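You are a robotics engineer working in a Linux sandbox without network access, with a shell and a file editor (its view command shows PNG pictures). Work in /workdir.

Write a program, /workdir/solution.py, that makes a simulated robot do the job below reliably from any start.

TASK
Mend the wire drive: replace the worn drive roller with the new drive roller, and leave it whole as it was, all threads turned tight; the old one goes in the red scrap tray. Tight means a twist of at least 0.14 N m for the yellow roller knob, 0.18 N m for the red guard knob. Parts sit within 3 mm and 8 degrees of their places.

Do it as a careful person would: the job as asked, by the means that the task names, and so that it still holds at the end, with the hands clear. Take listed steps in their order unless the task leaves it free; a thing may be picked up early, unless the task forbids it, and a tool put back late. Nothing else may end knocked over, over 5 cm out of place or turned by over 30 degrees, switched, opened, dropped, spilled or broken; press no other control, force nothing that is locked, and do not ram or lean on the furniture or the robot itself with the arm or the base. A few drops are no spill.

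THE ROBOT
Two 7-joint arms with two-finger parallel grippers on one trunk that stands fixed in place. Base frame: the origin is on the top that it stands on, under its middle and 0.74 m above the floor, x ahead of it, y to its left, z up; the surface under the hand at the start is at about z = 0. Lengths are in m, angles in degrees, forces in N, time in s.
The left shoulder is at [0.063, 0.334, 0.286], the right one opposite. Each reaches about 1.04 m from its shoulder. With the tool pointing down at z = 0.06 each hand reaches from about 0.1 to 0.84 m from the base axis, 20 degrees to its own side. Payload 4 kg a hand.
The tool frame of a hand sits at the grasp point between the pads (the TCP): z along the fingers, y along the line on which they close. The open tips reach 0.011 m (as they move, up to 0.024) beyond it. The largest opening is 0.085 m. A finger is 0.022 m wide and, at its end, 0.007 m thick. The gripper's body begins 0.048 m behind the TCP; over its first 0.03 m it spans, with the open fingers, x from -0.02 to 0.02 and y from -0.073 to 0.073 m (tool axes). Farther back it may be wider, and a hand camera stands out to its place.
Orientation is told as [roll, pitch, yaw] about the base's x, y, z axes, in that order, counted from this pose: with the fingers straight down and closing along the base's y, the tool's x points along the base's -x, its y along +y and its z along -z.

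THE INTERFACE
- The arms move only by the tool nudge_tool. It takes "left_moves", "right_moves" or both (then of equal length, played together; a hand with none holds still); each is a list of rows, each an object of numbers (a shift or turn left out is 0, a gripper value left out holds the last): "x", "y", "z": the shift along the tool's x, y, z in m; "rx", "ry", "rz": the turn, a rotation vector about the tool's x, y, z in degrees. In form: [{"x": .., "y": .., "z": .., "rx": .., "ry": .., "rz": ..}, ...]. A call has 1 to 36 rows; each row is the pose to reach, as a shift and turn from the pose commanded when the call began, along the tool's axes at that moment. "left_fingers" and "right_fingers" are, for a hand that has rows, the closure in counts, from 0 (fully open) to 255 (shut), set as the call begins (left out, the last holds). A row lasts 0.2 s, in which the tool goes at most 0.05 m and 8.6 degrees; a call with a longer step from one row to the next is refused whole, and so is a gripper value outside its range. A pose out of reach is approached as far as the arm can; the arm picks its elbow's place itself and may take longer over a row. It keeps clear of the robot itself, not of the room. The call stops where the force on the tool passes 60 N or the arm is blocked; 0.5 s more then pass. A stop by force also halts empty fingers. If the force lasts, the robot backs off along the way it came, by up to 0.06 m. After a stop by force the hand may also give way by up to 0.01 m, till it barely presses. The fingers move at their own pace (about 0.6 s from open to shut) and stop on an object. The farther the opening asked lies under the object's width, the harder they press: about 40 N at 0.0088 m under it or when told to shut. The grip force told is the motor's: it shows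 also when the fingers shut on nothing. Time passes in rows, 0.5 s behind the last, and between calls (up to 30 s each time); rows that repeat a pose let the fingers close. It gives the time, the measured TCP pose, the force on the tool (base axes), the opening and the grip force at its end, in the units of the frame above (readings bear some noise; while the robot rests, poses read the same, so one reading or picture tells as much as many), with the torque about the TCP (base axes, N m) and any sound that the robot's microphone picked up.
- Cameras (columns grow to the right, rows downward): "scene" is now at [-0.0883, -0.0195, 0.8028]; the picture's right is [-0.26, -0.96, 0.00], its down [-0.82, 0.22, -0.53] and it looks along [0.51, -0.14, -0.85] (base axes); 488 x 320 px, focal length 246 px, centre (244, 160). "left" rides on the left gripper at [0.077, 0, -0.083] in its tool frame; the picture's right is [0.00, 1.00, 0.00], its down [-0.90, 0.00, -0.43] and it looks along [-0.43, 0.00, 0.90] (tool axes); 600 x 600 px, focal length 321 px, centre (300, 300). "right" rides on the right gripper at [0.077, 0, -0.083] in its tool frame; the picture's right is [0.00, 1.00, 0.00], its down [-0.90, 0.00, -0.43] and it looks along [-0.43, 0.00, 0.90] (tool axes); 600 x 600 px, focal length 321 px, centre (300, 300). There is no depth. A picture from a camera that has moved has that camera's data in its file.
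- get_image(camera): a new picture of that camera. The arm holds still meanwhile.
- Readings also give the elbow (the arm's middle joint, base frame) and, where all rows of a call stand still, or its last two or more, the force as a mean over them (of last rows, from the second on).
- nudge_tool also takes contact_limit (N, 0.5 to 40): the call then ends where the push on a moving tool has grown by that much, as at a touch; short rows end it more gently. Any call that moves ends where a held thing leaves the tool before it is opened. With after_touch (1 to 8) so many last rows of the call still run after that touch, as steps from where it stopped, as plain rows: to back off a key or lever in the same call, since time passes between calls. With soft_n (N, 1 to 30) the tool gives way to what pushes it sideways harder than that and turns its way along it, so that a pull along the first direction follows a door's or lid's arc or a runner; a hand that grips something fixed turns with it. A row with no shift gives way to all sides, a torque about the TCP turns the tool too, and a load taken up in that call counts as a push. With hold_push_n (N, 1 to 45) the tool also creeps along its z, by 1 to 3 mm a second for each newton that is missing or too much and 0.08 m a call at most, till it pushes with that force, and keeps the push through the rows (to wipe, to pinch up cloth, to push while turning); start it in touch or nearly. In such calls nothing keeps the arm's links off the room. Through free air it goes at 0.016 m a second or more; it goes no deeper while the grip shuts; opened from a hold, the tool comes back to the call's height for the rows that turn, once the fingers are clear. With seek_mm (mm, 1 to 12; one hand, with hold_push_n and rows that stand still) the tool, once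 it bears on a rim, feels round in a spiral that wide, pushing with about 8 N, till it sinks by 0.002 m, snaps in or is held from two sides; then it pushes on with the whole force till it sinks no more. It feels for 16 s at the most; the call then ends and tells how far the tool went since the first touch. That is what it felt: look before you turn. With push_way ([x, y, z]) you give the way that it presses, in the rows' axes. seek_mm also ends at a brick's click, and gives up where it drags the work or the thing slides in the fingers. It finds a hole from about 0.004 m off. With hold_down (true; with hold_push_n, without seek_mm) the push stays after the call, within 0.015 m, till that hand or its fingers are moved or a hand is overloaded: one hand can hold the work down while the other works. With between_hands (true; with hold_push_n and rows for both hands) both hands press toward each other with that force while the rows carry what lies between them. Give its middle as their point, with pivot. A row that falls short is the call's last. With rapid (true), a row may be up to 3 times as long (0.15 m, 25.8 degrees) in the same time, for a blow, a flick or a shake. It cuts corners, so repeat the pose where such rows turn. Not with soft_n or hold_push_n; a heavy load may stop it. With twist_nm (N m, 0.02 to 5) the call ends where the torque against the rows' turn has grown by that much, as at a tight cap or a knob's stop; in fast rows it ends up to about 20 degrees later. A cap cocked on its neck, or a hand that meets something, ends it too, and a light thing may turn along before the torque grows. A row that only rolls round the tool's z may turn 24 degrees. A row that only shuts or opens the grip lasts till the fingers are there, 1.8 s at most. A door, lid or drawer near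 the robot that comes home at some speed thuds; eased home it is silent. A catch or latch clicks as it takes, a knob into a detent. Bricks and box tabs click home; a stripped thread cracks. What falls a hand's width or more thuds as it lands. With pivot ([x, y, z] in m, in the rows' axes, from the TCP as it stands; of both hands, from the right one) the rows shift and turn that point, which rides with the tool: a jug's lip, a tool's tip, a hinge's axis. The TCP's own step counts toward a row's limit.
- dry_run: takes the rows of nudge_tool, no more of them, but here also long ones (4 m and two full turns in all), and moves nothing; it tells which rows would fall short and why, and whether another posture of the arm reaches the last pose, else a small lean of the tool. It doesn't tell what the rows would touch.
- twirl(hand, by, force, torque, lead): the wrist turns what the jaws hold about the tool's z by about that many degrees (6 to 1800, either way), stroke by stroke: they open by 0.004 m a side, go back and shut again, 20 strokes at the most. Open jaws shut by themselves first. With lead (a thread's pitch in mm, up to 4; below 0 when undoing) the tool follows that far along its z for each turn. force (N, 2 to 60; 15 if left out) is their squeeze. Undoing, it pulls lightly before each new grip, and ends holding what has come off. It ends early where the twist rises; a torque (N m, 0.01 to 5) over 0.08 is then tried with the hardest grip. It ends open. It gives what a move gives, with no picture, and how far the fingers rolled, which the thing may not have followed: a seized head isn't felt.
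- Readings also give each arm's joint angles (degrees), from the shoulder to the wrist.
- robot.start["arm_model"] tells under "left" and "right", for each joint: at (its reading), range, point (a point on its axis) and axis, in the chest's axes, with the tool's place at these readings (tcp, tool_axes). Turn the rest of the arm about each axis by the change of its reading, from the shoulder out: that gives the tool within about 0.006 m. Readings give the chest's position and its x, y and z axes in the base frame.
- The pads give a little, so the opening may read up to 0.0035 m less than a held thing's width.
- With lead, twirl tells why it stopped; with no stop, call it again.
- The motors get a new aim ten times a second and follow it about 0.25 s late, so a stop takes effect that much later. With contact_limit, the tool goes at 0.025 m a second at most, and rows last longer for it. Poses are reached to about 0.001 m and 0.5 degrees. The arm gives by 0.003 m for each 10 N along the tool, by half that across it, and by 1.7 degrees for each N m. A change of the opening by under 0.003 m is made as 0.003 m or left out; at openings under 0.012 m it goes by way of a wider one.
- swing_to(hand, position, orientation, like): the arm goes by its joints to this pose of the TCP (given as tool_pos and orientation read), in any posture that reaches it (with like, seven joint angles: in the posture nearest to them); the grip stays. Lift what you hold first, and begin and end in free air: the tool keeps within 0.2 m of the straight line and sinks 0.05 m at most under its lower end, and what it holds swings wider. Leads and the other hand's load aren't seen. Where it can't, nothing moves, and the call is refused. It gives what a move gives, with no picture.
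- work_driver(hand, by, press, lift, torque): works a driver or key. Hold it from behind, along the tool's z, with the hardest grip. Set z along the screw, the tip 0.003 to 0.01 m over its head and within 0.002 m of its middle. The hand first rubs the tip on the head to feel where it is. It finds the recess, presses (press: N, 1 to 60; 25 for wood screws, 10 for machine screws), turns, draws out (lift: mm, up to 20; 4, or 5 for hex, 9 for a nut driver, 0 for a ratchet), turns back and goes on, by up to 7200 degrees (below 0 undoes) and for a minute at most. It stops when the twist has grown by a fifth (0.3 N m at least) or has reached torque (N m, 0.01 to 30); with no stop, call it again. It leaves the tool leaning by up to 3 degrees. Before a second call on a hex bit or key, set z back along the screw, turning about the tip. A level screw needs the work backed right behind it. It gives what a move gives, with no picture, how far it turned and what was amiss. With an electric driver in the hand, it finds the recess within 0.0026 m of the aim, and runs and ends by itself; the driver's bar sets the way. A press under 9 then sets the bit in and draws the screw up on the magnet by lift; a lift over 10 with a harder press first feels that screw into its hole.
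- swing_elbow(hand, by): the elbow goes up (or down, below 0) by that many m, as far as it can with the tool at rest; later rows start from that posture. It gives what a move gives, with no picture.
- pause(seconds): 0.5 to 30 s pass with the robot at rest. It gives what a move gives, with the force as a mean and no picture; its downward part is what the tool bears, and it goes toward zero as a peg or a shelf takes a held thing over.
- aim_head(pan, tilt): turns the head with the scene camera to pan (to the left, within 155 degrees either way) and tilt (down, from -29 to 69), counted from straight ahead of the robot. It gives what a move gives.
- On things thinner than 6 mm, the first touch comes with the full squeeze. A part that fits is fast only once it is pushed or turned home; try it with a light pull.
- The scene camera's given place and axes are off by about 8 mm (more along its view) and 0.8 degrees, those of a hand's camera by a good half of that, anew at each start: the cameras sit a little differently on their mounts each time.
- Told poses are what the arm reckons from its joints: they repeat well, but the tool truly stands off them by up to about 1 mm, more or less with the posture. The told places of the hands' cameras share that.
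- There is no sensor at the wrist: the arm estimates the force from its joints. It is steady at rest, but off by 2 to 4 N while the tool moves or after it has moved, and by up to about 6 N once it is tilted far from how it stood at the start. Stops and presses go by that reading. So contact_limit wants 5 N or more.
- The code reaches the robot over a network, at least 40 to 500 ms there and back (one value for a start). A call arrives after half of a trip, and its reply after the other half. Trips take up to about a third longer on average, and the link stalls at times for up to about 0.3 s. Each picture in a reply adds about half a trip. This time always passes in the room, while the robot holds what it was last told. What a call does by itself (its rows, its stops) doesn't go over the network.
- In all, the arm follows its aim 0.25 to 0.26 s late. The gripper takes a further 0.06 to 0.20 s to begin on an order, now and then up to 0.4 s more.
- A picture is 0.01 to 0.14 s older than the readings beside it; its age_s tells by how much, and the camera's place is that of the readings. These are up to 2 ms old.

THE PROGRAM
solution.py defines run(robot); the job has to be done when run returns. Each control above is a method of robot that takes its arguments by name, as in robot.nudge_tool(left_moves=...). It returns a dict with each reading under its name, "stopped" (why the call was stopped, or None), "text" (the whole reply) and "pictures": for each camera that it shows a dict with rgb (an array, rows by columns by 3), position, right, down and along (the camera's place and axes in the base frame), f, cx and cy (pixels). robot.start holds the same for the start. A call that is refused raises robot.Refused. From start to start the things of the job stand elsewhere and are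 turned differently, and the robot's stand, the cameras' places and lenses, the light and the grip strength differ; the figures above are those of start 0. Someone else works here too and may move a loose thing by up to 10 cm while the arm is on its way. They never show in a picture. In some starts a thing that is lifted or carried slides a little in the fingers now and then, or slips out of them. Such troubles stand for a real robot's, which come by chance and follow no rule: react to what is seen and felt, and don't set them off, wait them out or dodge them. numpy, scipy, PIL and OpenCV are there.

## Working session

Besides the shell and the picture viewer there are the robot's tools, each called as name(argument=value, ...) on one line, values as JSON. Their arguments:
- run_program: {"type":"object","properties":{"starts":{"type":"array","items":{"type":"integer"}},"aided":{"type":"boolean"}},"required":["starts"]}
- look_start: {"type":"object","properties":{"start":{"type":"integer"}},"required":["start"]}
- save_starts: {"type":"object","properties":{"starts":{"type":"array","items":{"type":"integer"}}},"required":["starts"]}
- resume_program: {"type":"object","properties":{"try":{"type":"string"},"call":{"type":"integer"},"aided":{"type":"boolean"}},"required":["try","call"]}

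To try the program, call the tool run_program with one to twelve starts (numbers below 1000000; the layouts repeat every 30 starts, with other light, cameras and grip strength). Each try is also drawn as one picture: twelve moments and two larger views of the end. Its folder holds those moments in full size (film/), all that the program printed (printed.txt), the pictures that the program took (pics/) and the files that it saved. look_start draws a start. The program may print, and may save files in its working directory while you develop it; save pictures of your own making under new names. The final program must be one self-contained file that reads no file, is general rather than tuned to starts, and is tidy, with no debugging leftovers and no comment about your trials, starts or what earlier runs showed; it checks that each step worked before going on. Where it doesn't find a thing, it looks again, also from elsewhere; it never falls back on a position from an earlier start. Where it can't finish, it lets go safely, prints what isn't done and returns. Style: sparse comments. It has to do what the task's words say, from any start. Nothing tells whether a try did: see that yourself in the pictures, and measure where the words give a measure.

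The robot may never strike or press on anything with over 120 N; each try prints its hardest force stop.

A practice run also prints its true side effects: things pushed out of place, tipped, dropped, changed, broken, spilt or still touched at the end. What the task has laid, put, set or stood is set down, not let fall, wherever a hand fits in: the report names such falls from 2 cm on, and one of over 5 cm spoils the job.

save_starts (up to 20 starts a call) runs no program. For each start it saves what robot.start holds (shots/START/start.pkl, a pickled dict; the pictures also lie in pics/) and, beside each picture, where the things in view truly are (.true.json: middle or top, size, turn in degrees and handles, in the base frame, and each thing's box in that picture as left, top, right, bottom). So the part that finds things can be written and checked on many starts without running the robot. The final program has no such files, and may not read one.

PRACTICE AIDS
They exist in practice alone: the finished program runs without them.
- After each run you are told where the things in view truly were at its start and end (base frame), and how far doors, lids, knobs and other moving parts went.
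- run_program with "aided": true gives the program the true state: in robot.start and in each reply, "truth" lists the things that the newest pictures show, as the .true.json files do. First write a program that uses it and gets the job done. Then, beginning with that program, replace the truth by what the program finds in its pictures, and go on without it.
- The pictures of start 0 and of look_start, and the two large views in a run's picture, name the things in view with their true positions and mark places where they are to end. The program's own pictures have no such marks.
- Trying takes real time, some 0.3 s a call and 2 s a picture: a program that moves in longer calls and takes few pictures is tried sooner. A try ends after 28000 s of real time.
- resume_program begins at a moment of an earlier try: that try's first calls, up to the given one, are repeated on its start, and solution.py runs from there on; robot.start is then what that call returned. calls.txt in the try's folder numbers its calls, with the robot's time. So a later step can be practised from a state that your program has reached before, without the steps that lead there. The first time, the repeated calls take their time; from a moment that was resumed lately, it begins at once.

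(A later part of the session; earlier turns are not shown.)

```bash
cd /workdir; for n in 'new drive' 'worn drive' 'scrap' 'leaflet' 'red guard' 'clear'; do grep "$n" layouts.txt | awk '{printf "%s\n",$0}' | sed 's/.*[a-z] \[/[/' | paste - - - ; echo; done; grep '^[0-9]' layouts.txt
```

```text
[0.244, -0.007, 0.006] [0.04, 0.04, 0.012] 36.0	[0.358, 0.024, 0.006] [0.04, 0.04, 0.012] -10.0	[0.259, -0.123, 0.006] [0.04, 0.04, 0.012] -98.0
[0.237, -0.081, 0.006] [0.04, 0.04, 0.012] 19.0	[0.228, -0.032, 0.006] [0.04, 0.04, 0.012] 135.0	[0.198, -0.027, 0.006] [0.04, 0.04, 0.012] 173.0
[0.111, 0.005, 0.006] [0.04, 0.04, 0.012] -56.0	[0.292, -0.094, 0.006] [0.04, 0.04, 0.012] -164.0	[0.39, -0.049, 0.006] [0.04, 0.04, 0.012] -178.0
[0.127, 0.103, 0.006] [0.04, 0.04, 0.012] -112.0	[0.192, -0.15, 0.006] [0.04, 0.04, 0.012] 137.0	[0.219, 0.025, 0.006] [0.04, 0.04, 0.012] -111.0
[0.389, -0.001, 0.006] [0.04, 0.04, 0.012] 106.0	[0.35, 0.052, 0.006] [0.04, 0.04, 0.012] 179.0	[0.304, 0.021, 0.006] [0.04, 0.04, 0.012] 127.0
[0.194, 0.028, 0.006] [0.04, 0.04, 0.012] 100.0	[0.188, -0.032, 0.006] [0.04, 0.04, 0.012] -53.0	[0.135, -0.036, 0.006] [0.04, 0.04, 0.012] 127.0
[0.335, 0.121, 0.006] [0.04, 0.04, 0.012] 148.0	[0.259, -0.029, 0.006] [0.04, 0.04, 0.012] 173.0	[0.172, -0.037, 0.006] [0.04, 0.04, 0.012] 33.0
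[0.239, 0.102, 0.006] [0.04, 0.04, 0.012] -137.0	[0.252, -0.006, 0.006] [0.04, 0.04, 0.012] 68.0	[0.183, 0.076, 0.006] [0.04, 0.04, 0.012] -22.0
[0.296, -0.021, 0.006] [0.04, 0.04, 0.012] 27.0	[0.244, -0.059, 0.006] [0.04, 0.04, 0.012] -4.0	[0.366, 0.013, 0.006] [0.04, 0.04, 0.012] 59.0
[0.238, -0.062, 0.006] [0.04, 0.04, 0.012] -60.0	[0.317, 0.056, 0.006] [0.04, 0.04, 0.012] 15.0	[0.254, -0.092, 0.006] [0.04, 0.04, 0.012] 121.0

[0.325, -0.115, 0.082] [0.04, 0.04, 0.012] -90.0	[0.375, -0.165, 0.082] [0.04, 0.04, 0.012] -90.0	[0.375, -0.165, 0.082] [0.04, 0.04, 0.012] -90.0
[0.325, -0.165, 0.082] [0.04, 0.04, 0.012] -90.0	[0.375, -0.115, 0.082] [0.04, 0.04, 0.012] -90.0	[0.275, -0.115, 0.082] [0.04, 0.04, 0.012] -90.0
[0.325, -0.165, 0.082] [0.04, 0.04, 0.012] -90.0	[0.375, -0.165, 0.082] [0.04, 0.04, 0.012] -90.0	[0.375, -0.165, 0.082] [0.04, 0.04, 0.012] -90.0
[0.325, -0.115, 0.082] [0.04, 0.04, 0.012] -90.0	[0.375, -0.165, 0.082] [0.04, 0.04, 0.012] -90.0	[0.325, -0.115, 0.082] [0.04, 0.04, 0.012] -90.0
[0.375, -0.115, 0.082] [0.04, 0.04, 0.012] -90.0	[0.275, -0.115, 0.082] [0.04, 0.04, 0.012] -90.0	[0.275, -0.165, 0.082] [0.04, 0.04, 0.012] -90.0
[0.275, -0.165, 0.082] [0.04, 0.04, 0.012] -90.0	[0.325, -0.115, 0.082] [0.04, 0.04, 0.012] -90.0	[0.275, -0.165, 0.082] [0.04, 0.04, 0.012] -90.0
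[0.325, -0.165, 0.082] [0.04, 0.04, 0.012] -90.0	[0.325, -0.115, 0.082] [0.04, 0.04, 0.012] -90.0	[0.325, -0.115, 0.082] [0.04, 0.04, 0.012] -90.0
[0.325, -0.115, 0.082] [0.04, 0.04, 0.012] -90.0	[0.375, -0.165, 0.082] [0.04, 0.04, 0.012] -90.0	[0.325, -0.115, 0.082] [0.04, 0.04, 0.012] -90.0
[0.325, -0.115, 0.082] [0.04, 0.04, 0.012] -90.0	[0.375, -0.165, 0.082] [0.04, 0.04, 0.012] -90.0	[0.325, -0.115, 0.082] [0.04, 0.04, 0.012] -90.0
[0.375, -0.115, 0.082] [0.04, 0.04, 0.012] -90.0		

[0.3, -0.34, 0.015] [0.1, 0.12, 0.03] -90.0	[0.35, -0.39, 0.015] [0.1, 0.12, 0.03] -90.0	[0.35, -0.39, 0.015] [0.1, 0.12, 0.03] -90.0
[0.3, -0.39, 0.015] [0.1, 0.12, 0.03] -90.0	[0.35, -0.34, 0.015] [0.1, 0.12, 0.03] -90.0	[0.25, -0.34, 0.015] [0.1, 0.12, 0.03] -90.0
[0.3, -0.39, 0.015] [0.1, 0.12, 0.03] -90.0	[0.35, -0.39, 0.015] [0.1, 0.12, 0.03] -90.0	[0.35, -0.39, 0.015] [0.1, 0.12, 0.03] -90.0
[0.3, -0.34, 0.015] [0.1, 0.12, 0.03] -90.0	[0.35, -0.39, 0.015] [0.1, 0.12, 0.03] -90.0	[0.3, -0.34, 0.015] [0.1, 0.12, 0.03] -90.0
[0.35, -0.34, 0.015] [0.1, 0.12, 0.03] -90.0	[0.3, -0.34, 0.015] [0.1, 0.12, 0.03] -90.0	[0.25, -0.39, 0.015] [0.1, 0.12, 0.03] -90.0
[0.25, -0.34, 0.015] [0.1, 0.12, 0.03] -90.0	[0.25, -0.39, 0.015] [0.1, 0.12, 0.03] -90.0	[0.25, -0.39, 0.015] [0.1, 0.12, 0.03] -90.0
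[0.3, -0.34, 0.015] [0.1, 0.12, 0.03] -90.0	[0.25, -0.39, 0.015] [0.1, 0.12, 0.03] -90.0	[0.3, -0.39, 0.015] [0.1, 0.12, 0.03] -90.0
[0.3, -0.34, 0.015] [0.1, 0.12, 0.03] -90.0	[0.3, -0.34, 0.015] [0.1, 0.12, 0.03] -90.0	[0.3, -0.34, 0.015] [0.1, 0.12, 0.03] -90.0
[0.35, -0.39, 0.015] [0.1, 0.12, 0.03] -90.0	[0.3, -0.34, 0.015] [0.1, 0.12, 0.03] -90.0	[0.3, -0.34, 0.015] [0.1, 0.12, 0.03] -90.0
[0.35, -0.39, 0.015] [0.1, 0.12, 0.03] -90.0	[0.3, -0.34, 0.015] [0.1, 0.12, 0.03] -90.0	[0.35, -0.34, 0.015] [0.1, 0.12, 0.03] -90.0

[0.517, -0.076, 0.133] [0.42, 0.193, 0.265] -96.0	[0.582, -0.155, 0.133] [0.42, 0.193, 0.265] -88.0	[0.599, -0.161, 0.133] [0.42, 0.193, 0.265] -88.0
[0.533, -0.179, 0.133] [0.42, 0.193, 0.265] -101.0	[0.567, -0.091, 0.133] [0.42, 0.193, 0.265] -78.0	[0.478, -0.216, 0.133] [0.42, 0.193, 0.265] -89.0
[0.53, -0.126, 0.133] [0.42, 0.193, 0.265] -79.0	[0.597, -0.201, 0.133] [0.42, 0.193, 0.265] -95.0	[0.628, -0.234, 0.133] [0.42, 0.193, 0.265] -90.0
[0.509, -0.077, 0.133] [0.42, 0.193, 0.265] -90.0	[0.584, -0.186, 0.133] [0.42, 0.193, 0.265] -87.0	[0.548, -0.114, 0.133] [0.42, 0.193, 0.265] -94.0
[0.614, -0.203, 0.133] [0.42, 0.193, 0.265] -91.0	[0.56, -0.144, 0.133] [0.42, 0.193, 0.265] -90.0	[0.461, -0.247, 0.133] [0.42, 0.193, 0.265] -88.0
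[0.497, -0.103, 0.133] [0.42, 0.193, 0.265] -94.0	[0.476, -0.167, 0.133] [0.42, 0.193, 0.265] -95.0	[0.456, -0.235, 0.133] [0.42, 0.193, 0.265] -89.0
[0.531, -0.194, 0.133] [0.42, 0.193, 0.265] -82.0	[0.502, -0.221, 0.133] [0.42, 0.193, 0.265] -97.0	[0.535, -0.183, 0.133] [0.42, 0.193, 0.265] -89.0
[0.519, -0.143, 0.133] [0.42, 0.193, 0.265] -81.0	[0.56, -0.094, 0.133] [0.42, 0.193, 0.265] -90.0	[0.515, -0.058, 0.133] [0.42, 0.193, 0.265] -79.0
[0.585, -0.179, 0.133] [0.42, 0.193, 0.265] -89.0	[0.544, -0.188, 0.133] [0.42, 0.193, 0.265] -86.0	[0.528, -0.138, 0.133] [0.42, 0.193, 0.265] -85.0
[0.579, -0.12, 0.133] [0.42, 0.193, 0.265] -88.0	[0.513, -0.084, 0.133] [0.42, 0.193, 0.265] -82.0	[0.579, -0.096, 0.133] [0.42, 0.193, 0.265] -83.0

[0.325, -0.06, 0.122] [0.027, 0.027, 0.017] -90.0	[0.375, -0.11, 0.122] [0.027, 0.027, 0.017] -90.0	[0.375, -0.11, 0.122] [0.027, 0.027, 0.017] -90.0
[0.325, -0.11, 0.122] [0.027, 0.027, 0.017] -90.0	[0.375, -0.06, 0.122] [0.027, 0.027, 0.017] -90.0	[0.275, -0.06, 0.122] [0.027, 0.027, 0.017] -90.0
[0.325, -0.11, 0.122] [0.027, 0.027, 0.017] -90.0	[0.375, -0.11, 0.122] [0.027, 0.027, 0.017] -90.0	[0.375, -0.11, 0.122] [0.027, 0.027, 0.017] -90.0
[0.325, -0.06, 0.122] [0.027, 0.027, 0.017] -90.0	[0.375, -0.11, 0.122] [0.027, 0.027, 0.017] -90.0	[0.325, -0.06, 0.122] [0.027, 0.027, 0.017] -90.0
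[0.375, -0.06, 0.122] [0.027, 0.027, 0.017] -90.0	[0.325, -0.06, 0.122] [0.027, 0.027, 0.017] -90.0	[0.275, -0.11, 0.122] [0.027, 0.027, 0.017] -90.0
[0.275, -0.06, 0.122] [0.027, 0.027, 0.017] -90.0	[0.275, -0.11, 0.122] [0.027, 0.027, 0.017] -90.0	[0.275, -0.11, 0.122] [0.027, 0.027, 0.017] -90.0
[0.325, -0.06, 0.122] [0.027, 0.027, 0.017] -90.0	[0.275, -0.11, 0.122] [0.027, 0.027, 0.017] -90.0	[0.325, -0.11, 0.122] [0.027, 0.027, 0.017] -90.0
[0.325, -0.06, 0.122] [0.027, 0.027, 0.017] -90.0	[0.325, -0.06, 0.122] [0.027, 0.027, 0.017] -90.0	[0.325, -0.06, 0.122] [0.027, 0.027, 0.017] -90.0
[0.375, -0.11, 0.122] [0.027, 0.027, 0.017] -90.0	[0.325, -0.06, 0.122] [0.027, 0.027, 0.017] -90.0	[0.325, -0.06, 0.122] [0.027, 0.027, 0.017] -90.0
[0.375, -0.11, 0.122] [0.027, 0.027, 0.017] -90.0	[0.325, -0.06, 0.122] [0.027, 0.027, 0.017] -90.0	[0.375, -0.06, 0.122] [0.027, 0.027, 0.017] -90.0

[0.325, -0.115, 0.108] [0.136, 0.054, 0.012] -90.0	[0.375, -0.165, 0.108] [0.136, 0.054, 0.012] -90.0	[0.375, -0.165, 0.108] [0.136, 0.054, 0.012] -90.0
[0.325, -0.165, 0.108] [0.136, 0.054, 0.012] -90.0	[0.375, -0.115, 0.108] [0.136, 0.054, 0.012] -90.0	[0.275, -0.115, 0.108] [0.136, 0.054, 0.012] -90.0
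[0.325, -0.165, 0.108] [0.136, 0.054, 0.012] -90.0	[0.375, -0.165, 0.108] [0.136, 0.054, 0.012] -90.0	[0.375, -0.165, 0.108] [0.136, 0.054, 0.012] -90.0
[0.325, -0.115, 0.108] [0.136, 0.054, 0.012] -90.0	[0.375, -0.165, 0.108] [0.136, 0.054, 0.012] -90.0	[0.325, -0.115, 0.108] [0.136, 0.054, 0.012] -90.0
[0.375, -0.115, 0.108] [0.136, 0.054, 0.012] -90.0	[0.325, -0.115, 0.108] [0.136, 0.054, 0.012] -90.0	[0.275, -0.165, 0.108] [0.136, 0.054, 0.012] -90.0
[0.275, -0.115, 0.108] [0.136, 0.054, 0.012] -90.0	[0.275, -0.165, 0.108] [0.136, 0.054, 0.012] -90.0	[0.275, -0.165, 0.108] [0.136, 0.054, 0.012] -90.0
[0.325, -0.115, 0.108] [0.136, 0.054, 0.012] -90.0	[0.275, -0.165, 0.108] [0.136, 0.054, 0.012] -90.0	[0.325, -0.165, 0.108] [0.136, 0.054, 0.012] -90.0
[0.325, -0.115, 0.108] [0.136, 0.054, 0.012] -90.0	[0.325, -0.115, 0.108] [0.136, 0.054, 0.012] -90.0	[0.325, -0.115, 0.108] [0.136, 0.054, 0.012] -90.0
[0.375, -0.165, 0.108] [0.136, 0.054, 0.012] -90.0	[0.325, -0.115, 0.108] [0.136, 0.054, 0.012] -90.0	[0.325, -0.115, 0.108] [0.136, 0.054, 0.012] -90.0
[0.375, -0.165, 0.108] [0.136, 0.054, 0.012] -90.0	[0.325, -0.115, 0.108] [0.136, 0.054, 0.012] -90.0	[0.375, -0.115, 0.108] [0.136, 0.054, 0.012] -90.0

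0 L [0.5419, -0.0403, 0.3278] R [0.342, -0.3068, 0.3772] [-15.2, 58.0] 246 321 321 [-0.0883 -0.0195  0.8028]
1 L [0.542, -0.0366, 0.3313] R [0.4094, -0.4994, 0.357] [-12.1, 58.4] 222 321 321 [-0.0877 -0.0155  0.8024]
2 L [0.459, -0.0303, 0.37] R [0.4201, -0.5907, 0.3473] [-45.3, 67.7] 245 321 321 [-0.1169 -0.0435  0.7913]
3 L [0.4559, -0.0614, 0.3657] R [0.4042, -0.5839, 0.3543] [-51.3, 53.5] 196 321 321 [-0.11   -0.0623  0.8089]
4 L [0.5413, 0.0451, 0.3483] R [0.474, -0.421, 0.3134] [-4.9, 68.5] 243 321 321 [-0.1001 -0.005   0.7906]
5 L [0.5368, -0.084, 0.2866] R [0.4583, -0.4804, 0.3237] [-40.3, 68.8] 225 321 321 [-0.1144 -0.0386  0.7902]
6 L [0.537, -0.0842, 0.3101] R [0.3594, -0.5135, 0.35] [-24.0, 68.8] 234 321 321 [-0.1054 -0.0243  0.7902]
7 L [0.538, -0.0786, 0.286] R [0.4305, -0.4558, 0.3811] [-28.6, 59.8] 244 321 321 [-0.0966 -0.0345  0.8006]
8 L [0.5427, -0.026, 0.3204] R [0.4649, -0.4388, 0.3233] [-6.1, 45.5] 205 321 321 [-0.0723 -0.0094  0.8206]
9 L [0.5434, 0.0108, 0.3139] R [0.3382, -0.3115, 0.389] [-15.5, 67.0] 250 321 321 [-0.1    -0.0166  0.7921]
10 L [0.3691, -0.0731, 0.3802] R [0.4048, -0.5636, 0.3758] [-40.0, 61.0] 226 321 321 [-0.1059 -0.0453  0.7991]
11 L [0.4588, -0.0277, 0.3927] R [0.4129, -0.4256, 0.3376] [-39.2, 63.0] 190 321 321 [-0.1073 -0.0429  0.7967]
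12 L [0.4549, 0.0719, 0.4056] R [0.4732, -0.4898, 0.3555] [-13.4, 58.6] 211 321 321 [-0.0884 -0.0171  0.802 ]
13 L [0.5422, -0.0271, 0.2864] R [0.4666, -0.493, 0.3544] [-11.9, 60.5] 204 321 321 [-0.0903 -0.0147  0.7997]
14 L [0.5429, -0.0117, 0.3301] R [0.4102, -0.4912, 0.322] [-40.9, 67.9] 201 321 321 [-0.1139 -0.0399  0.7912]
15 L [0.4577, -0.0439, 0.3688] R [0.4546, -0.475, 0.3486] [-36.0, 68.8] 247 321 321 [-0.1117 -0.035   0.7902]
16 L [0.543, -0.025, 0.2862] R [0.3852, -0.4462, 0.3267] [-40.1, 60.9] 199 321 321 [-0.106  -0.0455  0.7991]
17 L [0.4596, -0.0106, 0.3984] R [0.3492, -0.4819, 0.4074] [-42.4, 63.0] 184 321 321 [-0.11   -0.0457  0.7966]
18 L [0.5385, 0.0725, 0.3507] R [0.3261, -0.3233, 0.4095] [-15.5, 60.4] 231 321 321 [-0.0912 -0.019   0.7997]
19 L [0.5373, -0.0837, 0.2863] R [0.302, -0.4513, 0.4066] [-47.0, 61.9] 218 321 321 [-0.1127 -0.0507  0.798 ]
20 L [0.5432, -0.0196, 0.3288] R [0.3821, -0.4972, 0.3869] [-48.3, 68.8] 247 321 321 [-0.1203 -0.0446  0.7902]
21 L [0.458, 0.0504, 0.4055] R [0.4734, -0.4471, 0.3731] [-14.3, 68.8] 206 321 321 [-0.1021 -0.0147  0.7903]
22 L [0.5432, -0.0219, 0.2858] R [0.4635, -0.3955, 0.3187] [-46.3, 68.8] 202 321 321 [-0.1188 -0.0431  0.7902]
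23 L [0.4597, -0.024, 0.3792] R [0.478, -0.3886, 0.3222] [-18.9, 65.0] 194 321 321 [-0.0984 -0.021   0.7943]
24 L [0.4598, 0.0189, 0.3953] R [0.3797, -0.499, 0.4112] [-44.8, 52.1] 183 321 321 [-0.1022 -0.0574  0.8109]
25 L [0.4587, 0.0289, 0.3996] R [0.4406, -0.4333, 0.3068] [-31.8, 68.8] 194 321 321 [-0.1092 -0.0315  0.7902]
26 L [0.5434, 0.0171, 0.3488] R [0.4153, -0.4693, 0.4116] [-23.0, 60.2] 214 321 321 [-0.0941 -0.028   0.7999]
27 L [0.4539, -0.0735, 0.3827] R [0.4758, -0.5176, 0.3151] [-23.5, 60.9] 238 321 321 [-0.0952 -0.0282  0.7992]
28 L [0.5422, 0.0388, 0.3268] R [0.3567, -0.29, 0.4063] [-11.3, 60.3] 240 321 321 [-0.0899 -0.014   0.8   ]
29 L [0.4596, -0.0197, 0.3726] R [0.4122, -0.4726, 0.393] [-38.9, 58.7] 217 321 321 [-0.1027 -0.0463  0.802 ]
```

View /workdir/view/scenes0.png

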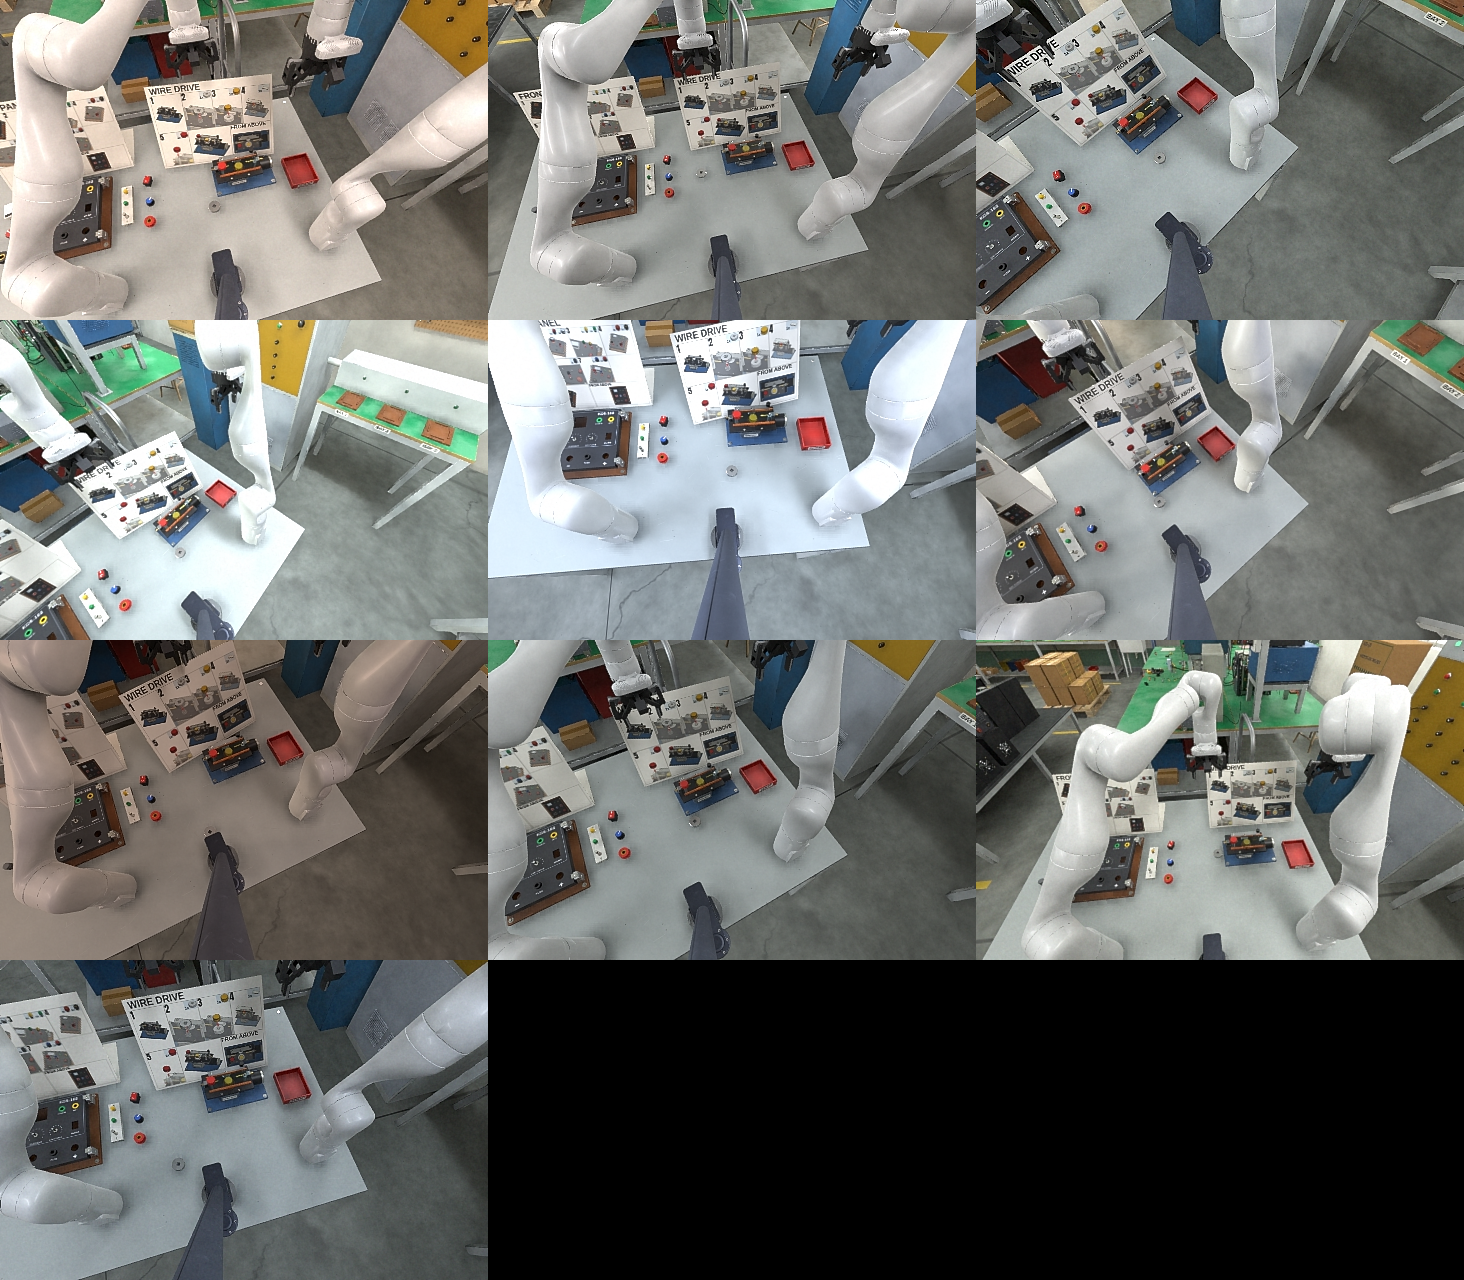

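View /workdir/view/scenes1.png

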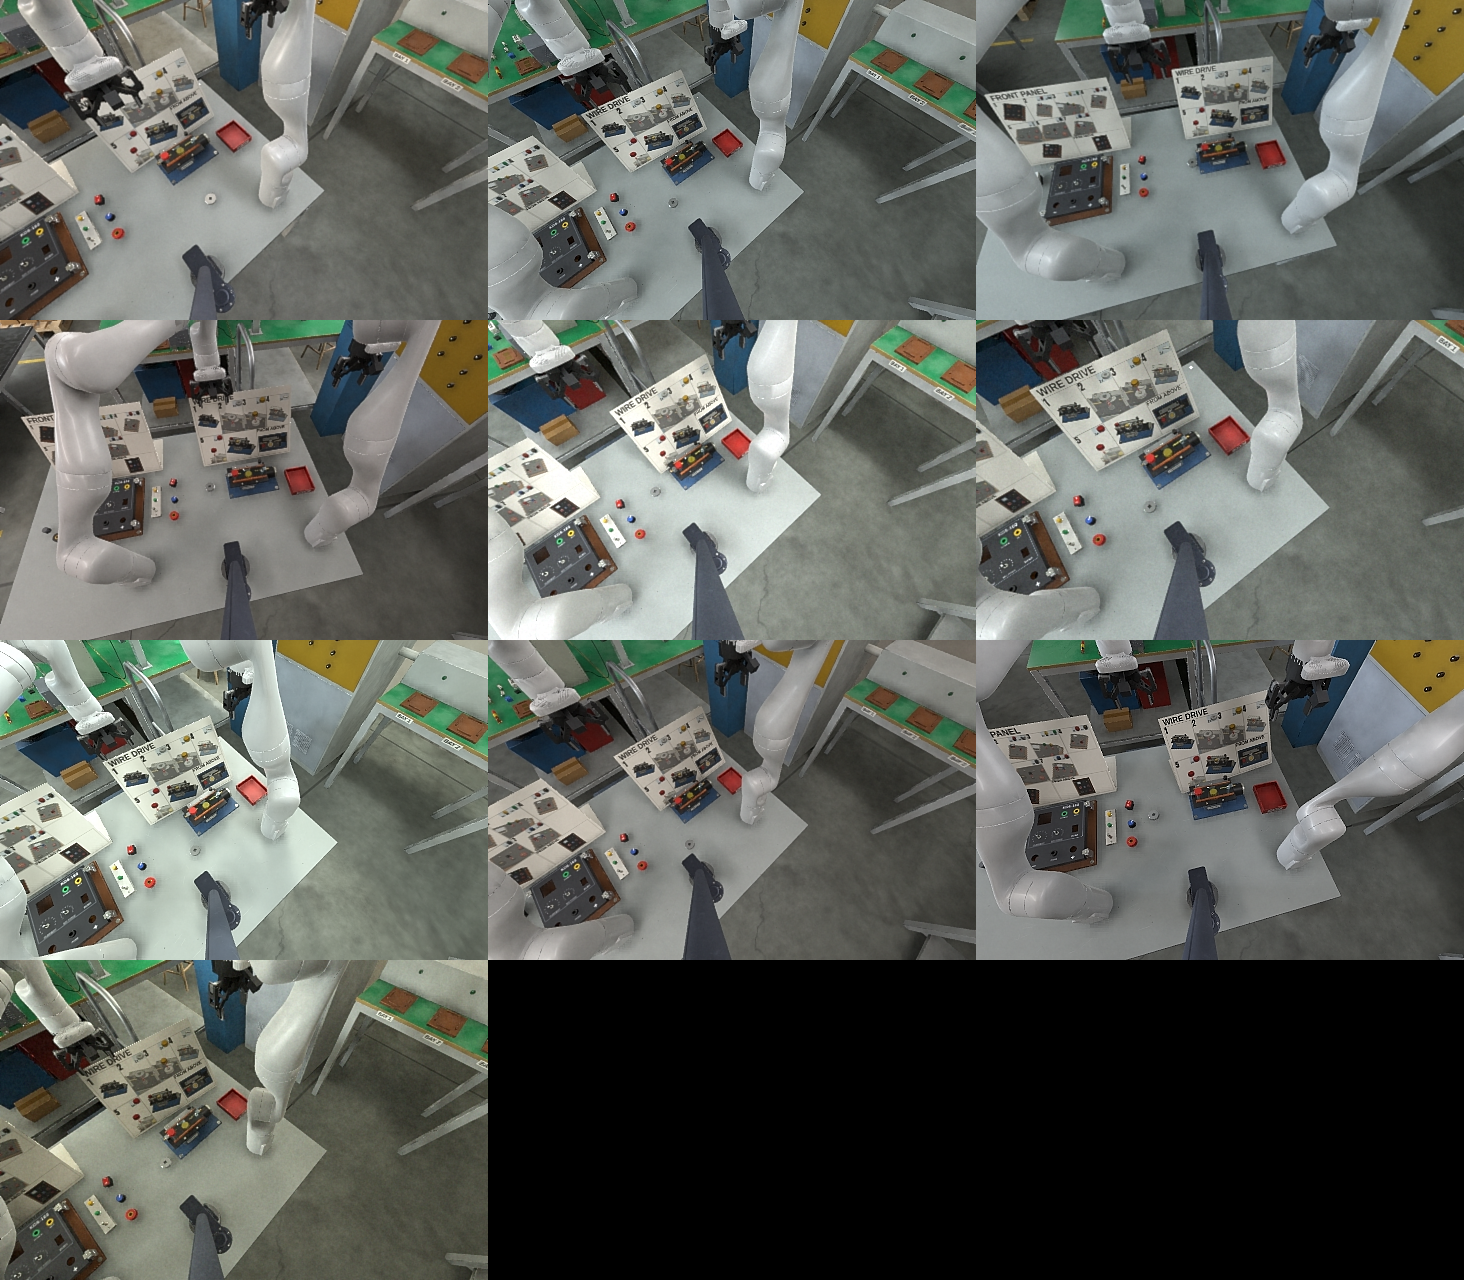

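```bash
cd /workdir; cat > lib0.py <<'EOF'
import numpy as np
from scipy.spatial.transform import Rotation as Rot
R0 = np.diag([-1.0, 1.0, -1.0])
def rmat(rpy):
    return Rot.from_euler('xyz', rpy, degrees=True).as_matrix() @ R0
class Arm:
    def __init__(s, robot, side):
        s.robot, s.side, s.r = robot, side, robot.start
    @property
    def p(s): return np.array(s.r[s.side + '_tool_pos'])
    @property
    def R(s): return rmat(s.r[s.side + '_orientation'])
    def rows(s, p, R, step=0.04, turn=8.0, hold=0):
        d = s.R.T @ (np.array(p) - s.p)
        w = Rot.from_matrix(s.R.T @ R).as_rotvec(degrees=True)
        n = int(max(1, np.ceil(np.linalg.norm(d) / step), np.ceil(np.linalg.norm(w) / turn)))
        rows = [dict(zip(('x','y','z','rx','ry','rz'), map(float, np.r_[d, w] * (i + 1) / n))) for i in range(n)]
        return rows + [rows[-1]] * hold
    def go(s, p, rpy=(0,0,0), step=0.04, turn=8.0, hold=0, fingers=None, **kw):
        R = rmat(rpy)
        rows = s.rows(p, R, step, turn, hold)
        if fingers is not None: kw[s.side + '_fingers'] = fingers
        s.r = s.robot.nudge_tool(**{s.side + '_moves': rows}, **kw)
        s.say('go')
        return s.r
    def say(s, tag):
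        r, k = s.r, s.side
        print(tag, r['t'], r[k+'_tool_pos'], r[k+'_orientation'], 'F', r[k+'_ft_force'], 'T', r[k+'_ft_torque'], 'w', r[k+'_width'], r[k+'_grasp_force'], 'J', r[k+'_joint angles'], r['stopped'], list(r.get('pictures',{})))
    def pic(s):
        return s.robot.get_image(camera=s.side)['pictures'][s.side]
EOF
cat lib0.py > solution.py; cat >> solution.py <<'EOF'
def run(robot):
    L, A = Arm(robot,'left'), Arm(robot,'right')
    L.go([0.40,0.30,0.40])
    print(L.r['text'])
    C=np.array([0.325,-0.115,0])
    A.go([0.33,-0.115,0.30]); A.pic()
    A.go([0.36,-0.08,0.27],(0,-30,0)); A.pic()
    A.go([0.42,0.02,0.25],(0,-30,0)); A.pic()
    A.go([0.42,-0.10,0.25],(0,-30,0)); A.pic()
    A.go([0.42,-0.20,0.25],(0,-30,0)); A.pic()
    A.go([0.39,-0.2,0.20],(0,-20,0)); A.pic()
    A.go([0.39,-0.08,0.20],(0,-20,0)); A.pic()
    A.go([0.39,0.04,0.20],(0,-20,0)); A.pic()
    A.go([0.36,-0.115,0.20]); A.pic()
    A.go([0.325,-0.115,0.16]); A.pic()
    A.go([0.30,-0.115,0.16],(0,-20,0)); A.pic()
    A.go([0.27,-0.115,0.13],(0,-40,0)); A.pic()
    A.go([0.325,-0.115,0.2],(0,0,0))
    A.go([0.325,-0.115,0.17],(0,0,90)); A.pic()
    A.go([0.325,-0.115,0.17],(0,0,0))
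    A.go([0.325,-0.115,0.17],(0,0,-90)); A.pic()
    A.go([0.325,-0.115,0.2],(0,0,0))
    A.go([0.28,-0.007,0.2],(0,0,0))
    A.go([0.244,-0.007,0.06],(0,0,0)); A.pic()
EOF
```

```text
(no output)
```

run_program(starts=[0], aided=true)

```text
start 0: the program ran to its end; ended at 37 s after 35 calls; force stops 0; side effects: none; picture: runs/004_start0/film.png
truly, at the start (base frame, m): new drive roller middle [0.244, -0.007, 0.006], turned 36.0 degrees; clear roller guard middle [0.325, -0.115, 0.108], turned -90.0 degrees; yellow roller knob middle [0.325, -0.115, 0.097], turned -90.0 degrees; red guard knob middle [0.325, -0.06, 0.122], turned -90.0 degrees; worn drive roller middle [0.325, -0.115, 0.082], turned -90.0 degrees; red scrap tray top [0.3, -0.34, 0.004], turned -90.0 degrees; drive leaflet middle [0.517, -0.076, 0.133], turned -96.0 degrees; red scrap tray middle [0.3, -0.34, 0.015], turned -90.0 degrees; mains rocker middle [0.395, 0.205, 0.017], turned -110.0 degrees
truly, at the end (base frame, m): new drive roller middle [0.244, -0.007, 0.006], turned 36.0 degrees; clear roller guard middle [0.325, -0.115, 0.108], turned -90.0 degrees; yellow roller knob middle [0.325, -0.115, 0.097], turned -90.0 degrees; red guard knob middle [0.325, -0.06, 0.122], turned -90.0 degrees; worn drive roller middle [0.325, -0.115, 0.082], turned -90.0 degrees; red scrap tray top [0.3, -0.34, 0.004], turned -90.0 degrees; drive leaflet middle [0.517, -0.076, 0.133], turned -96.0 degrees; red cable socket middle [0.24, 0.205, 0.017], turned -90.0 degrees; blue pointer knob middle [0.317, 0.205, 0.011], turned -130.0 degrees; mains rocker middle [0.395, 0.205, 0.017], turned -110.0 degrees; red scrap tray middle [0.3, -0.34, 0.015], turned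 -90.0 degrees; panel leaflet middle [0.579, 0.465, 0.133], turned -90.0 degrees
0.0 J [109.8, 14.8, 75.1, 120.3, 6.8, 31.7, 136.8] None []
go 10.9 [0.4203, -0.1991, 0.2501] [0.1, -30.3, 0.2] F [-2.9, 1.1, 0.6] T [-0.05, -0.05, -0.07] w 0.0853 0.1 J [141.8, 7.2, 119.8, 129.8, 11.6, 26.1, 147.7] None []
go 12.2 [0.3899, -0.2007, 0.1999] [-0.1, -20.1, -0.3] F [-1.5, -1.9, -0.5] T [0.37, -0.04, 0.13] w 0.0853 0.0 J [142.9, -7.2, 111.0, 130.7, 32.2, 33.3, 123.9] None []
go 14.5 [0.3898, -0.0802, 0.2004] [-0.1, -20.0, 0.1] F [0.0, -1.9, 1.3] T [0.23, 0.2, 0.13] w 0.0853 0.1 J [174.5, -24.5, 113.1, 118.7, 52.6, 52.4, 88.9] None []
go 16.7 [0.3904, -0.0486, 0.2017] [0.1, -19.8, 0.0] F [-1.0, -1.9, 2.0] T [0.21, 0.05, 0.16] w 0.0853 0.1 J [175.5, -42.7, 94.4, 114.5, 66.6, 73.7, 73.8] None []
go 18.1 [0.3604, -0.115, 0.199] [0.2, -0.2, -0.3] F [0.2, -1.5, -1.2] T [0.19, 0.15, -0.05] w 0.0853 0.0 J [160.4, -50.2, 85.4, 111.7, 51.3, 79.4, 89.5] None []
go 19.2 [0.3241, -0.1158, 0.1594] [-0.1, 0.2, 0.2] F [0.8, -3.2, -0.3] T [0.5, 0.11, -0.04] w 0.0853 0.0 J [163.0, -50.8, 88.2, 120.0, 53.9, 73.0, 82.2] None []
go 20.5 [0.3001, -0.1149, 0.1603] [-0.1, -20.3, 0.0] F [-1.1, -0.9, 0.5] T [0.28, 0.17, -0.03] w 0.0853 0.1 J [172.8, -35.3, 90.8, 135.8, 66.5, 63.7, 56.0] None []
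go 21.6 [0.2966, -0.1143, 0.1572] [-0.1, -22.2, -0.1] F [-2.2, -0.3, 1.5] T [0.13, 0.11, -0.04] w 0.0853 0.1 J [175.8, -34.1, 92.7, 137.5, 68.5, 63.1, 51.8] None []
go 22.9 [0.3258, -0.1158, 0.2007] [0.4, 0.0, 0.3] F [-0.4, -3.3, 1.4] T [0.47, -0.03, -0.12] w 0.0853 0.1 J [160.2, -48.8, 82.1, 116.1, 49.5, 78.2, 85.2] None []
go 25.9 [0.3244, -0.1146, 0.17] [0.2, 0.4, 90.0] F [-1.7, -1.6, 2.6] T [0.22, -0.2, 0.02] w 0.0853 0.0 J [168.0, -68.8, 70.8, 118.6, 61.9, 95.8, 158.4] None []
go 29.0 [0.3254, -0.1147, 0.1692] [0.1, -0.2, -0.1] F [1.0, -1.1, 0.0] T [0.21, 0.26, -0.13] w 0.0853 0.1 J [162.6, -51.6, 85.5, 119.1, 53.9, 75.5, 81.4] None []
go 32.1 [0.3249, -0.1148, 0.1707] [0.1, 0.0, -89.9] F [1.6, -3.2, -0.4] T [0.51, 0.32, -0.11] w 0.0853 0.1 J [163.8, -32.5, 105.0, 119.0, 37.9, 57.9, 11.5] None []
go 35.2 [0.3255, -0.1157, 0.2004] [0.0, 0.3, 0.1] F [-0.3, -1.5, 0.7] T [0.24, 0.01, -0.15] w 0.0853 0.0 J [161.2, -50.9, 80.8, 115.7, 50.6, 80.6, 83.2] None []
go 36.4 [0.2953, -0.0416, 0.2005] [0.1, -0.3, -0.1] F [-0.1, -3.0, 1.1] T [0.5, -0.08, -0.14] w 0.0853 0.0 J [175.6, -45.0, 90.6, 111.0, 47.5, 74.8, 79.3] None []
go 37.2 [0.2962, -0.0413, 0.1982] [0.5, -0.4, -0.5] F [0.2, -1.6, 0.4] T [0.27, -0.02, -0.07] w 0.0853 0.0 J [175.4, -45.2, 90.7, 111.4, 47.9, 74.2, 78.9] None []
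```

```bash
cd /workdir; ls runs/004_start0 runs/004_start0/pics; cat runs/004_start0/printed.txt | head -40; cat runs/004_start0/calls.txt | head -8 | cut -c1-400
```

```text
runs/004_start0:
calls.txt
film
film.png
pics
printed.txt
solution.py

runs/004_start0/pics:
000_left.json
000_left.png
000_right.json
000_right.png
000_scene.json
000_scene.png
003_right.json
003_right.png
006_right.json
006_right.png
008_right.json
008_right.png
010_right.json
010_right.png
012_right.json
012_right.png
015_right.json
015_right.png
017_right.json
017_right.png
019_right.json
019_right.png
022_right.json
022_right.png
024_right.json
024_right.png
026_right.json
026_right.png
028_right.json
028_right.png
032_right.json
032_right.png
036_right.json
036_right.png
041_right.json
041_right.png
go 2.8 [0.3987, 0.3009, 0.4003] [-0.1, 0.0, 0.0] F [0.0, -0.2, 0.7] T [-0.01, 0.17, -0.08] w 0.0853 0.1 J [11.1, 3.3, 7.0, 86.0, -0.5, 90.6, 175.9] None []
t: 2.8
left_tool_pos: [0.3987, 0.3009, 0.4003]
left_orientation: [-0.1, 0.0, 0.0]
left_ft_force: [0.0, -0.2, 0.7]
left_ft_torque: [-0.01, 0.17, -0.08]
left_width: 0.0853
left_grasp_force: 0.1
left_joint angles: [11.1, 3.3, 7.0, 86.0, -0.5, 90.6, 175.9]
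left_elbow: [0.0861, 0.3299, 0.7059]
right_tool_pos: [0.3421, -0.3067, 0.377]
right_orientation: [0.0, -0.1, 0.0]
right_ft_force: [0.0, 0.0, 0.0]
right_ft_torque: [-0.01, 0.0, 0.0]
right_width: 0.0853
right_grasp_force: 0.0
right_joint angles: [94.4, -22.1, 63.1, 99.1, 19.6, 91.1, 147.3]
right_elbow: [0.081, -0.482, 0.6779]
left joints allow a turn about the tool's z of: [0.0, -350.0]
chest position: [-0.0, 0.0001, 0.286]
chest axes: [[1.0, 0.0, 0.0], [0.0, 1.0, 0.0], [0.0, 0.0, 1.0]]
head pan, tilt: [-15.2, 58.0]
go 4.6 [0.3305, -0.1151, 0.299] [-0.3, -0.1, -0.1] F [-1.4, -1.4, 1.0] T [0.31, -0.19, 0.01] w 0.0853 0.0 J [100.2, 12.3, 74.8, 102.9, -12.0, 74.2, 157.5] None []
go 6.2 [0.3591, -0.0797, 0.271] [0.3, -29.8, 0.0] F [-2.4, -1.8, 0.4] T [0.25, -0.12, 0.18] w 0.0853 0.1 J [138.1, 12.3, 92.2, 120.7, 14.6, 40.0, 122.3] None []
go 7.8 [0.4207, 0.0198, 0.2497] [-0.1, -29.9, 0.0] F [-2.1, -0.6, -0.1] T [0.18, -0.06, 0.11] w 0.0853 0.0 J [102.2, 28.2, 62.4, 103.8, -4.7, 40.9, 135.3] None []
go 9.2 [0.4195, -0.0999, 0.2497] [0.1, -29.9, 0.0] F [-2.5, -0.5, 0.7] T [0.04, -0.03, 0.06] w 0.0853 0.0 J [109.8, 14.8, 75.1, 120.3, 6.8, 31.7, 136.8] None []
go 10.9 [0.4203, -0.1991, 0.2501] [0.1, -30.3, 0.2] F [-2.9, 1.1, 0.6] T [-0.05, -0.05, -0.07] w 0.0853 0.1 J [141.8, 7.2, 119.8, 129.8, 11.6, 26.1, 147.7] None []
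go 12.2 [0.3899, -0.2007, 0.1999] [-0.1, -20.1, -0.3] F [-1.5, -1.9, -0.5] T [0.37, -0.04, 0.13] w 0.0853 0.0 J [142.9, -7.2, 111.0, 130.7, 32.2, 33.3, 123.9] None []
go 14.5 [0.3898, -0.0802, 0.2004] [-0.1, -20.0, 0.1] F [0.0, -1.9, 1.3] T [0.23, 0.2, 0.13] w 0.0853 0.1 J [174.5, -24.5, 113.1, 118.7, 52.6, 52.4, 88.9] None []
go 16.7 [0.3904, -0.0486, 0.2017] [0.1, -19.8, 0.0] F [-1.0, -1.9, 2.0] T [0.21, 0.05, 0.16] w 0.0853 0.1 J [175.5, -42.7, 94.4, 114.5, 66.6, 73.7, 73.8] None []
go 18.1 [0.3604, -0.115, 0.199] [0.2, -0.2, -0.3] F [0.2, -1.5, -1.2] T [0.19, 0.15, -0.05] w 0.0853 0.0 J [160.4, -50.2, 85.4, 111.7, 51.3, 79.4, 89.5] None []
go 19.2 [0.3241, -0.1158, 0.1594] [-0.1, 0.2, 0.2] F [0.8, -3.2, -0.3] T [0.5, 0.11, -0.04] w 0.0853 0.0 J [163.0, -50.8, 88.2, 120.0, 53.9, 73.0, 82.2] None []
go 20.5 [0.3001, -0.1149, 0.1603] [-0.1, -20.3, 0.0] F [-1.1, -0.9, 0.5] T [0.28, 0.17, -0.03] w 0.0853 0.1 J [172.8, -35.3, 90.8, 135.8, 66.5, 63.7, 56.0] None []
go 21.6 [0.2966, -0.1143, 0.1572] [-0.1, -22.2, -0.1] F [-2.2, -0.3, 1.5] T [0.13, 0.11, -0.04] w 0.0853 0.1 J [175.8, -34.1, 92.7, 137.5, 68.5, 63.1, 51.8] None []
go 22.9 [0.3258, -0.1158, 0.2007] [0.4, 0.0, 0.3] F [-0.4, -3.3, 1.4] T [0.47, -0.03, -0.12] w 0.0853 0.1 J [160.2, -48.8, 82.1, 116.1, 49.5, 78.2, 85.2] None []
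go 25.9 [0.3244, -0.1146, 0.17] [0.2, 0.4, 90.0] F [-1.7, -1.6, 2.6] T [0.22, -0.2, 0.02] w 0.0853 0.0 J [168.0, -68.8, 70.8, 118.6, 61.9, 95.8, 158.4] None []
go 29.0 [0.3254, -0.1147, 0.1692] [0.1, -0.2, -0.1] F [1.0, -1.1, 0.0] T [0.21, 0.26, -0.13] w 0.0853 0.1 J [162.6, -51.6, 85.5, 119.1, 53.9, 75.5, 81.4] None []
go 32.1 [0.3249, -0.1148, 0.1707] [0.1, 0.0, -89.9] F [1.6, -3.2, -0.4] T [0.51, 0.32, -0.11] w 0.0853 0.1 J [163.8, -32.5, 105.0, 119.0, 37.9, 57.9, 11.5] None []
go 35.2 [0.3255, -0.1157, 0.2004] [0.0, 0.3, 0.1] F [-0.3, -1.5, 0.7] T [0.24, 0.01, -0.15] w 0.0853 0.0 J [161.2, -50.9, 80.8, 115.7, 50.6, 80.6, 83.2] None []
go 36.4 [0.2953, -0.0416, 0.2005] [0.1, -0.3, -0.1] F [-0.1, -3.0, 1.1] T [0.5, -0.08, -0.14] w 0.0853 0.0 J [175.6, -45.0, 90.6, 111.0, 47.5, 74.8, 79.3] None []
1 2.8 s nudge_tool
2 4.6 s nudge_tool
3 4.7 s get_image
4 6.2 s nudge_tool
5 6.2 s get_image
6 7.8 s nudge_tool
7 7.9 s get_image
8 9.2 s nudge_tool
```

View /workdir/runs/004_start0/film.png

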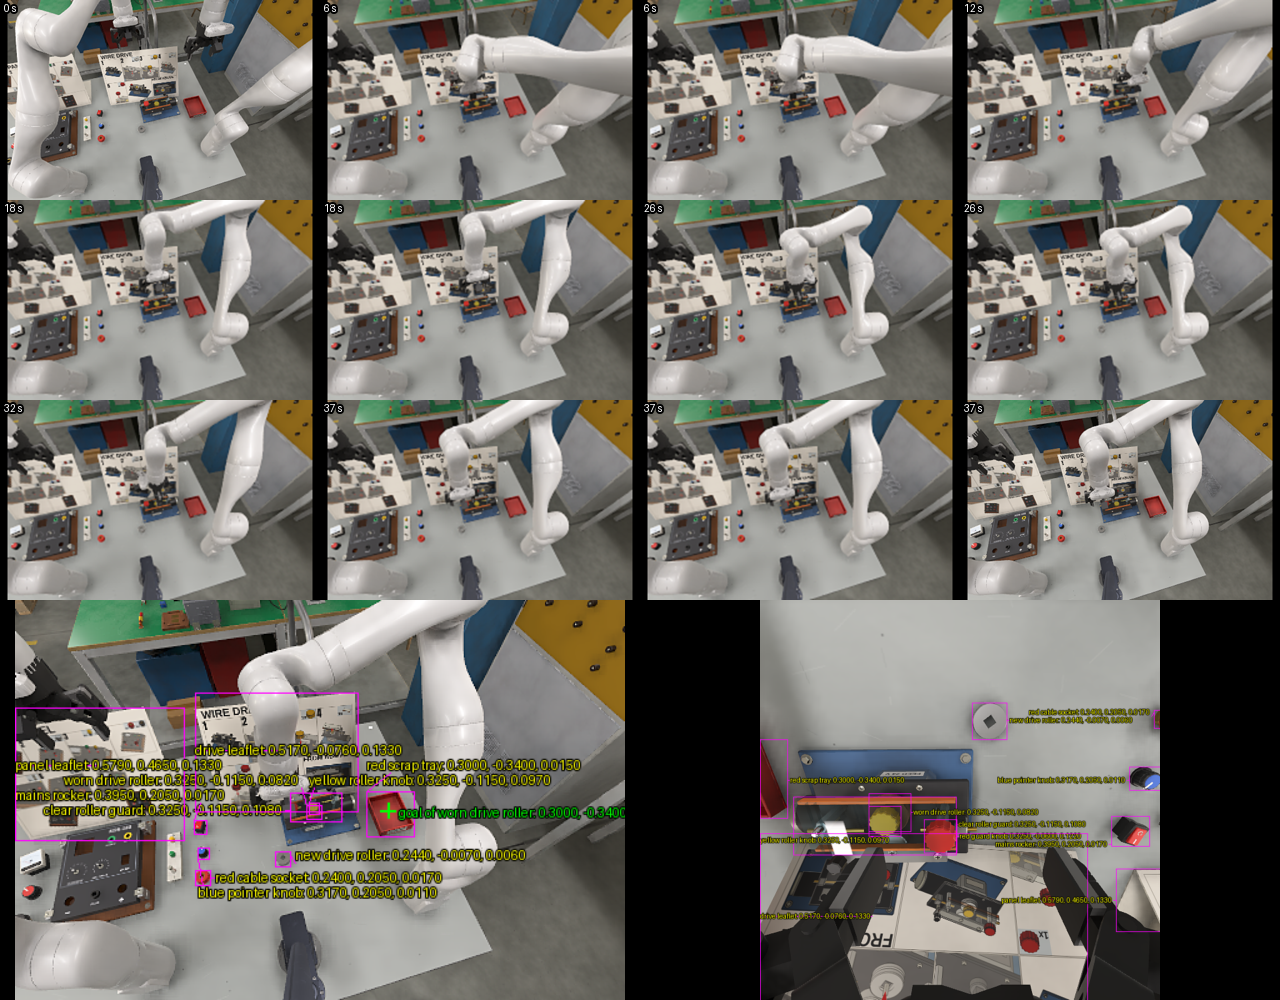

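```bash
cd /workdir; cat > mont.py <<'EOF'
import sys
from PIL import Image, ImageDraw
def mont(files, out, cols=3, rot=True, size=None, crop=None):
    ims=[]
    for f in files:
        im=Image.open(f).convert('RGB')
        if crop: im=im.crop(crop)
        if rot and 'scene' not in f: im=im.rotate(180)
        if size: im=im.resize((size,int(size*im.height/im.width)),Image.LANCZOS)
        ImageDraw.Draw(im).text((3,3),f.split('/')[-1],fill=(0,255,255))
        ims.append(im)
    w=max(i.width for i in ims);h=max(i.height for i in ims)
    rows=(len(ims)+cols-1)//cols
    M=Image.new('RGB',(w*min(cols,len(ims)),h*rows))
    for i,im in enumerate(ims): M.paste(im,(w*(i%cols),h*(i//cols)))
    M.save(out)
if __name__=='__main__':
    mont(sys.argv[2:],sys.argv[1])
EOF
P=runs/004_start0/pics; python3 mont.py view/a.png $P/{006,008,010,012,015,017}_right.png;  python3 mont.py view/b.png $P/{022,024,026,028,032,036}_right.png
```

```text
(no output)
```

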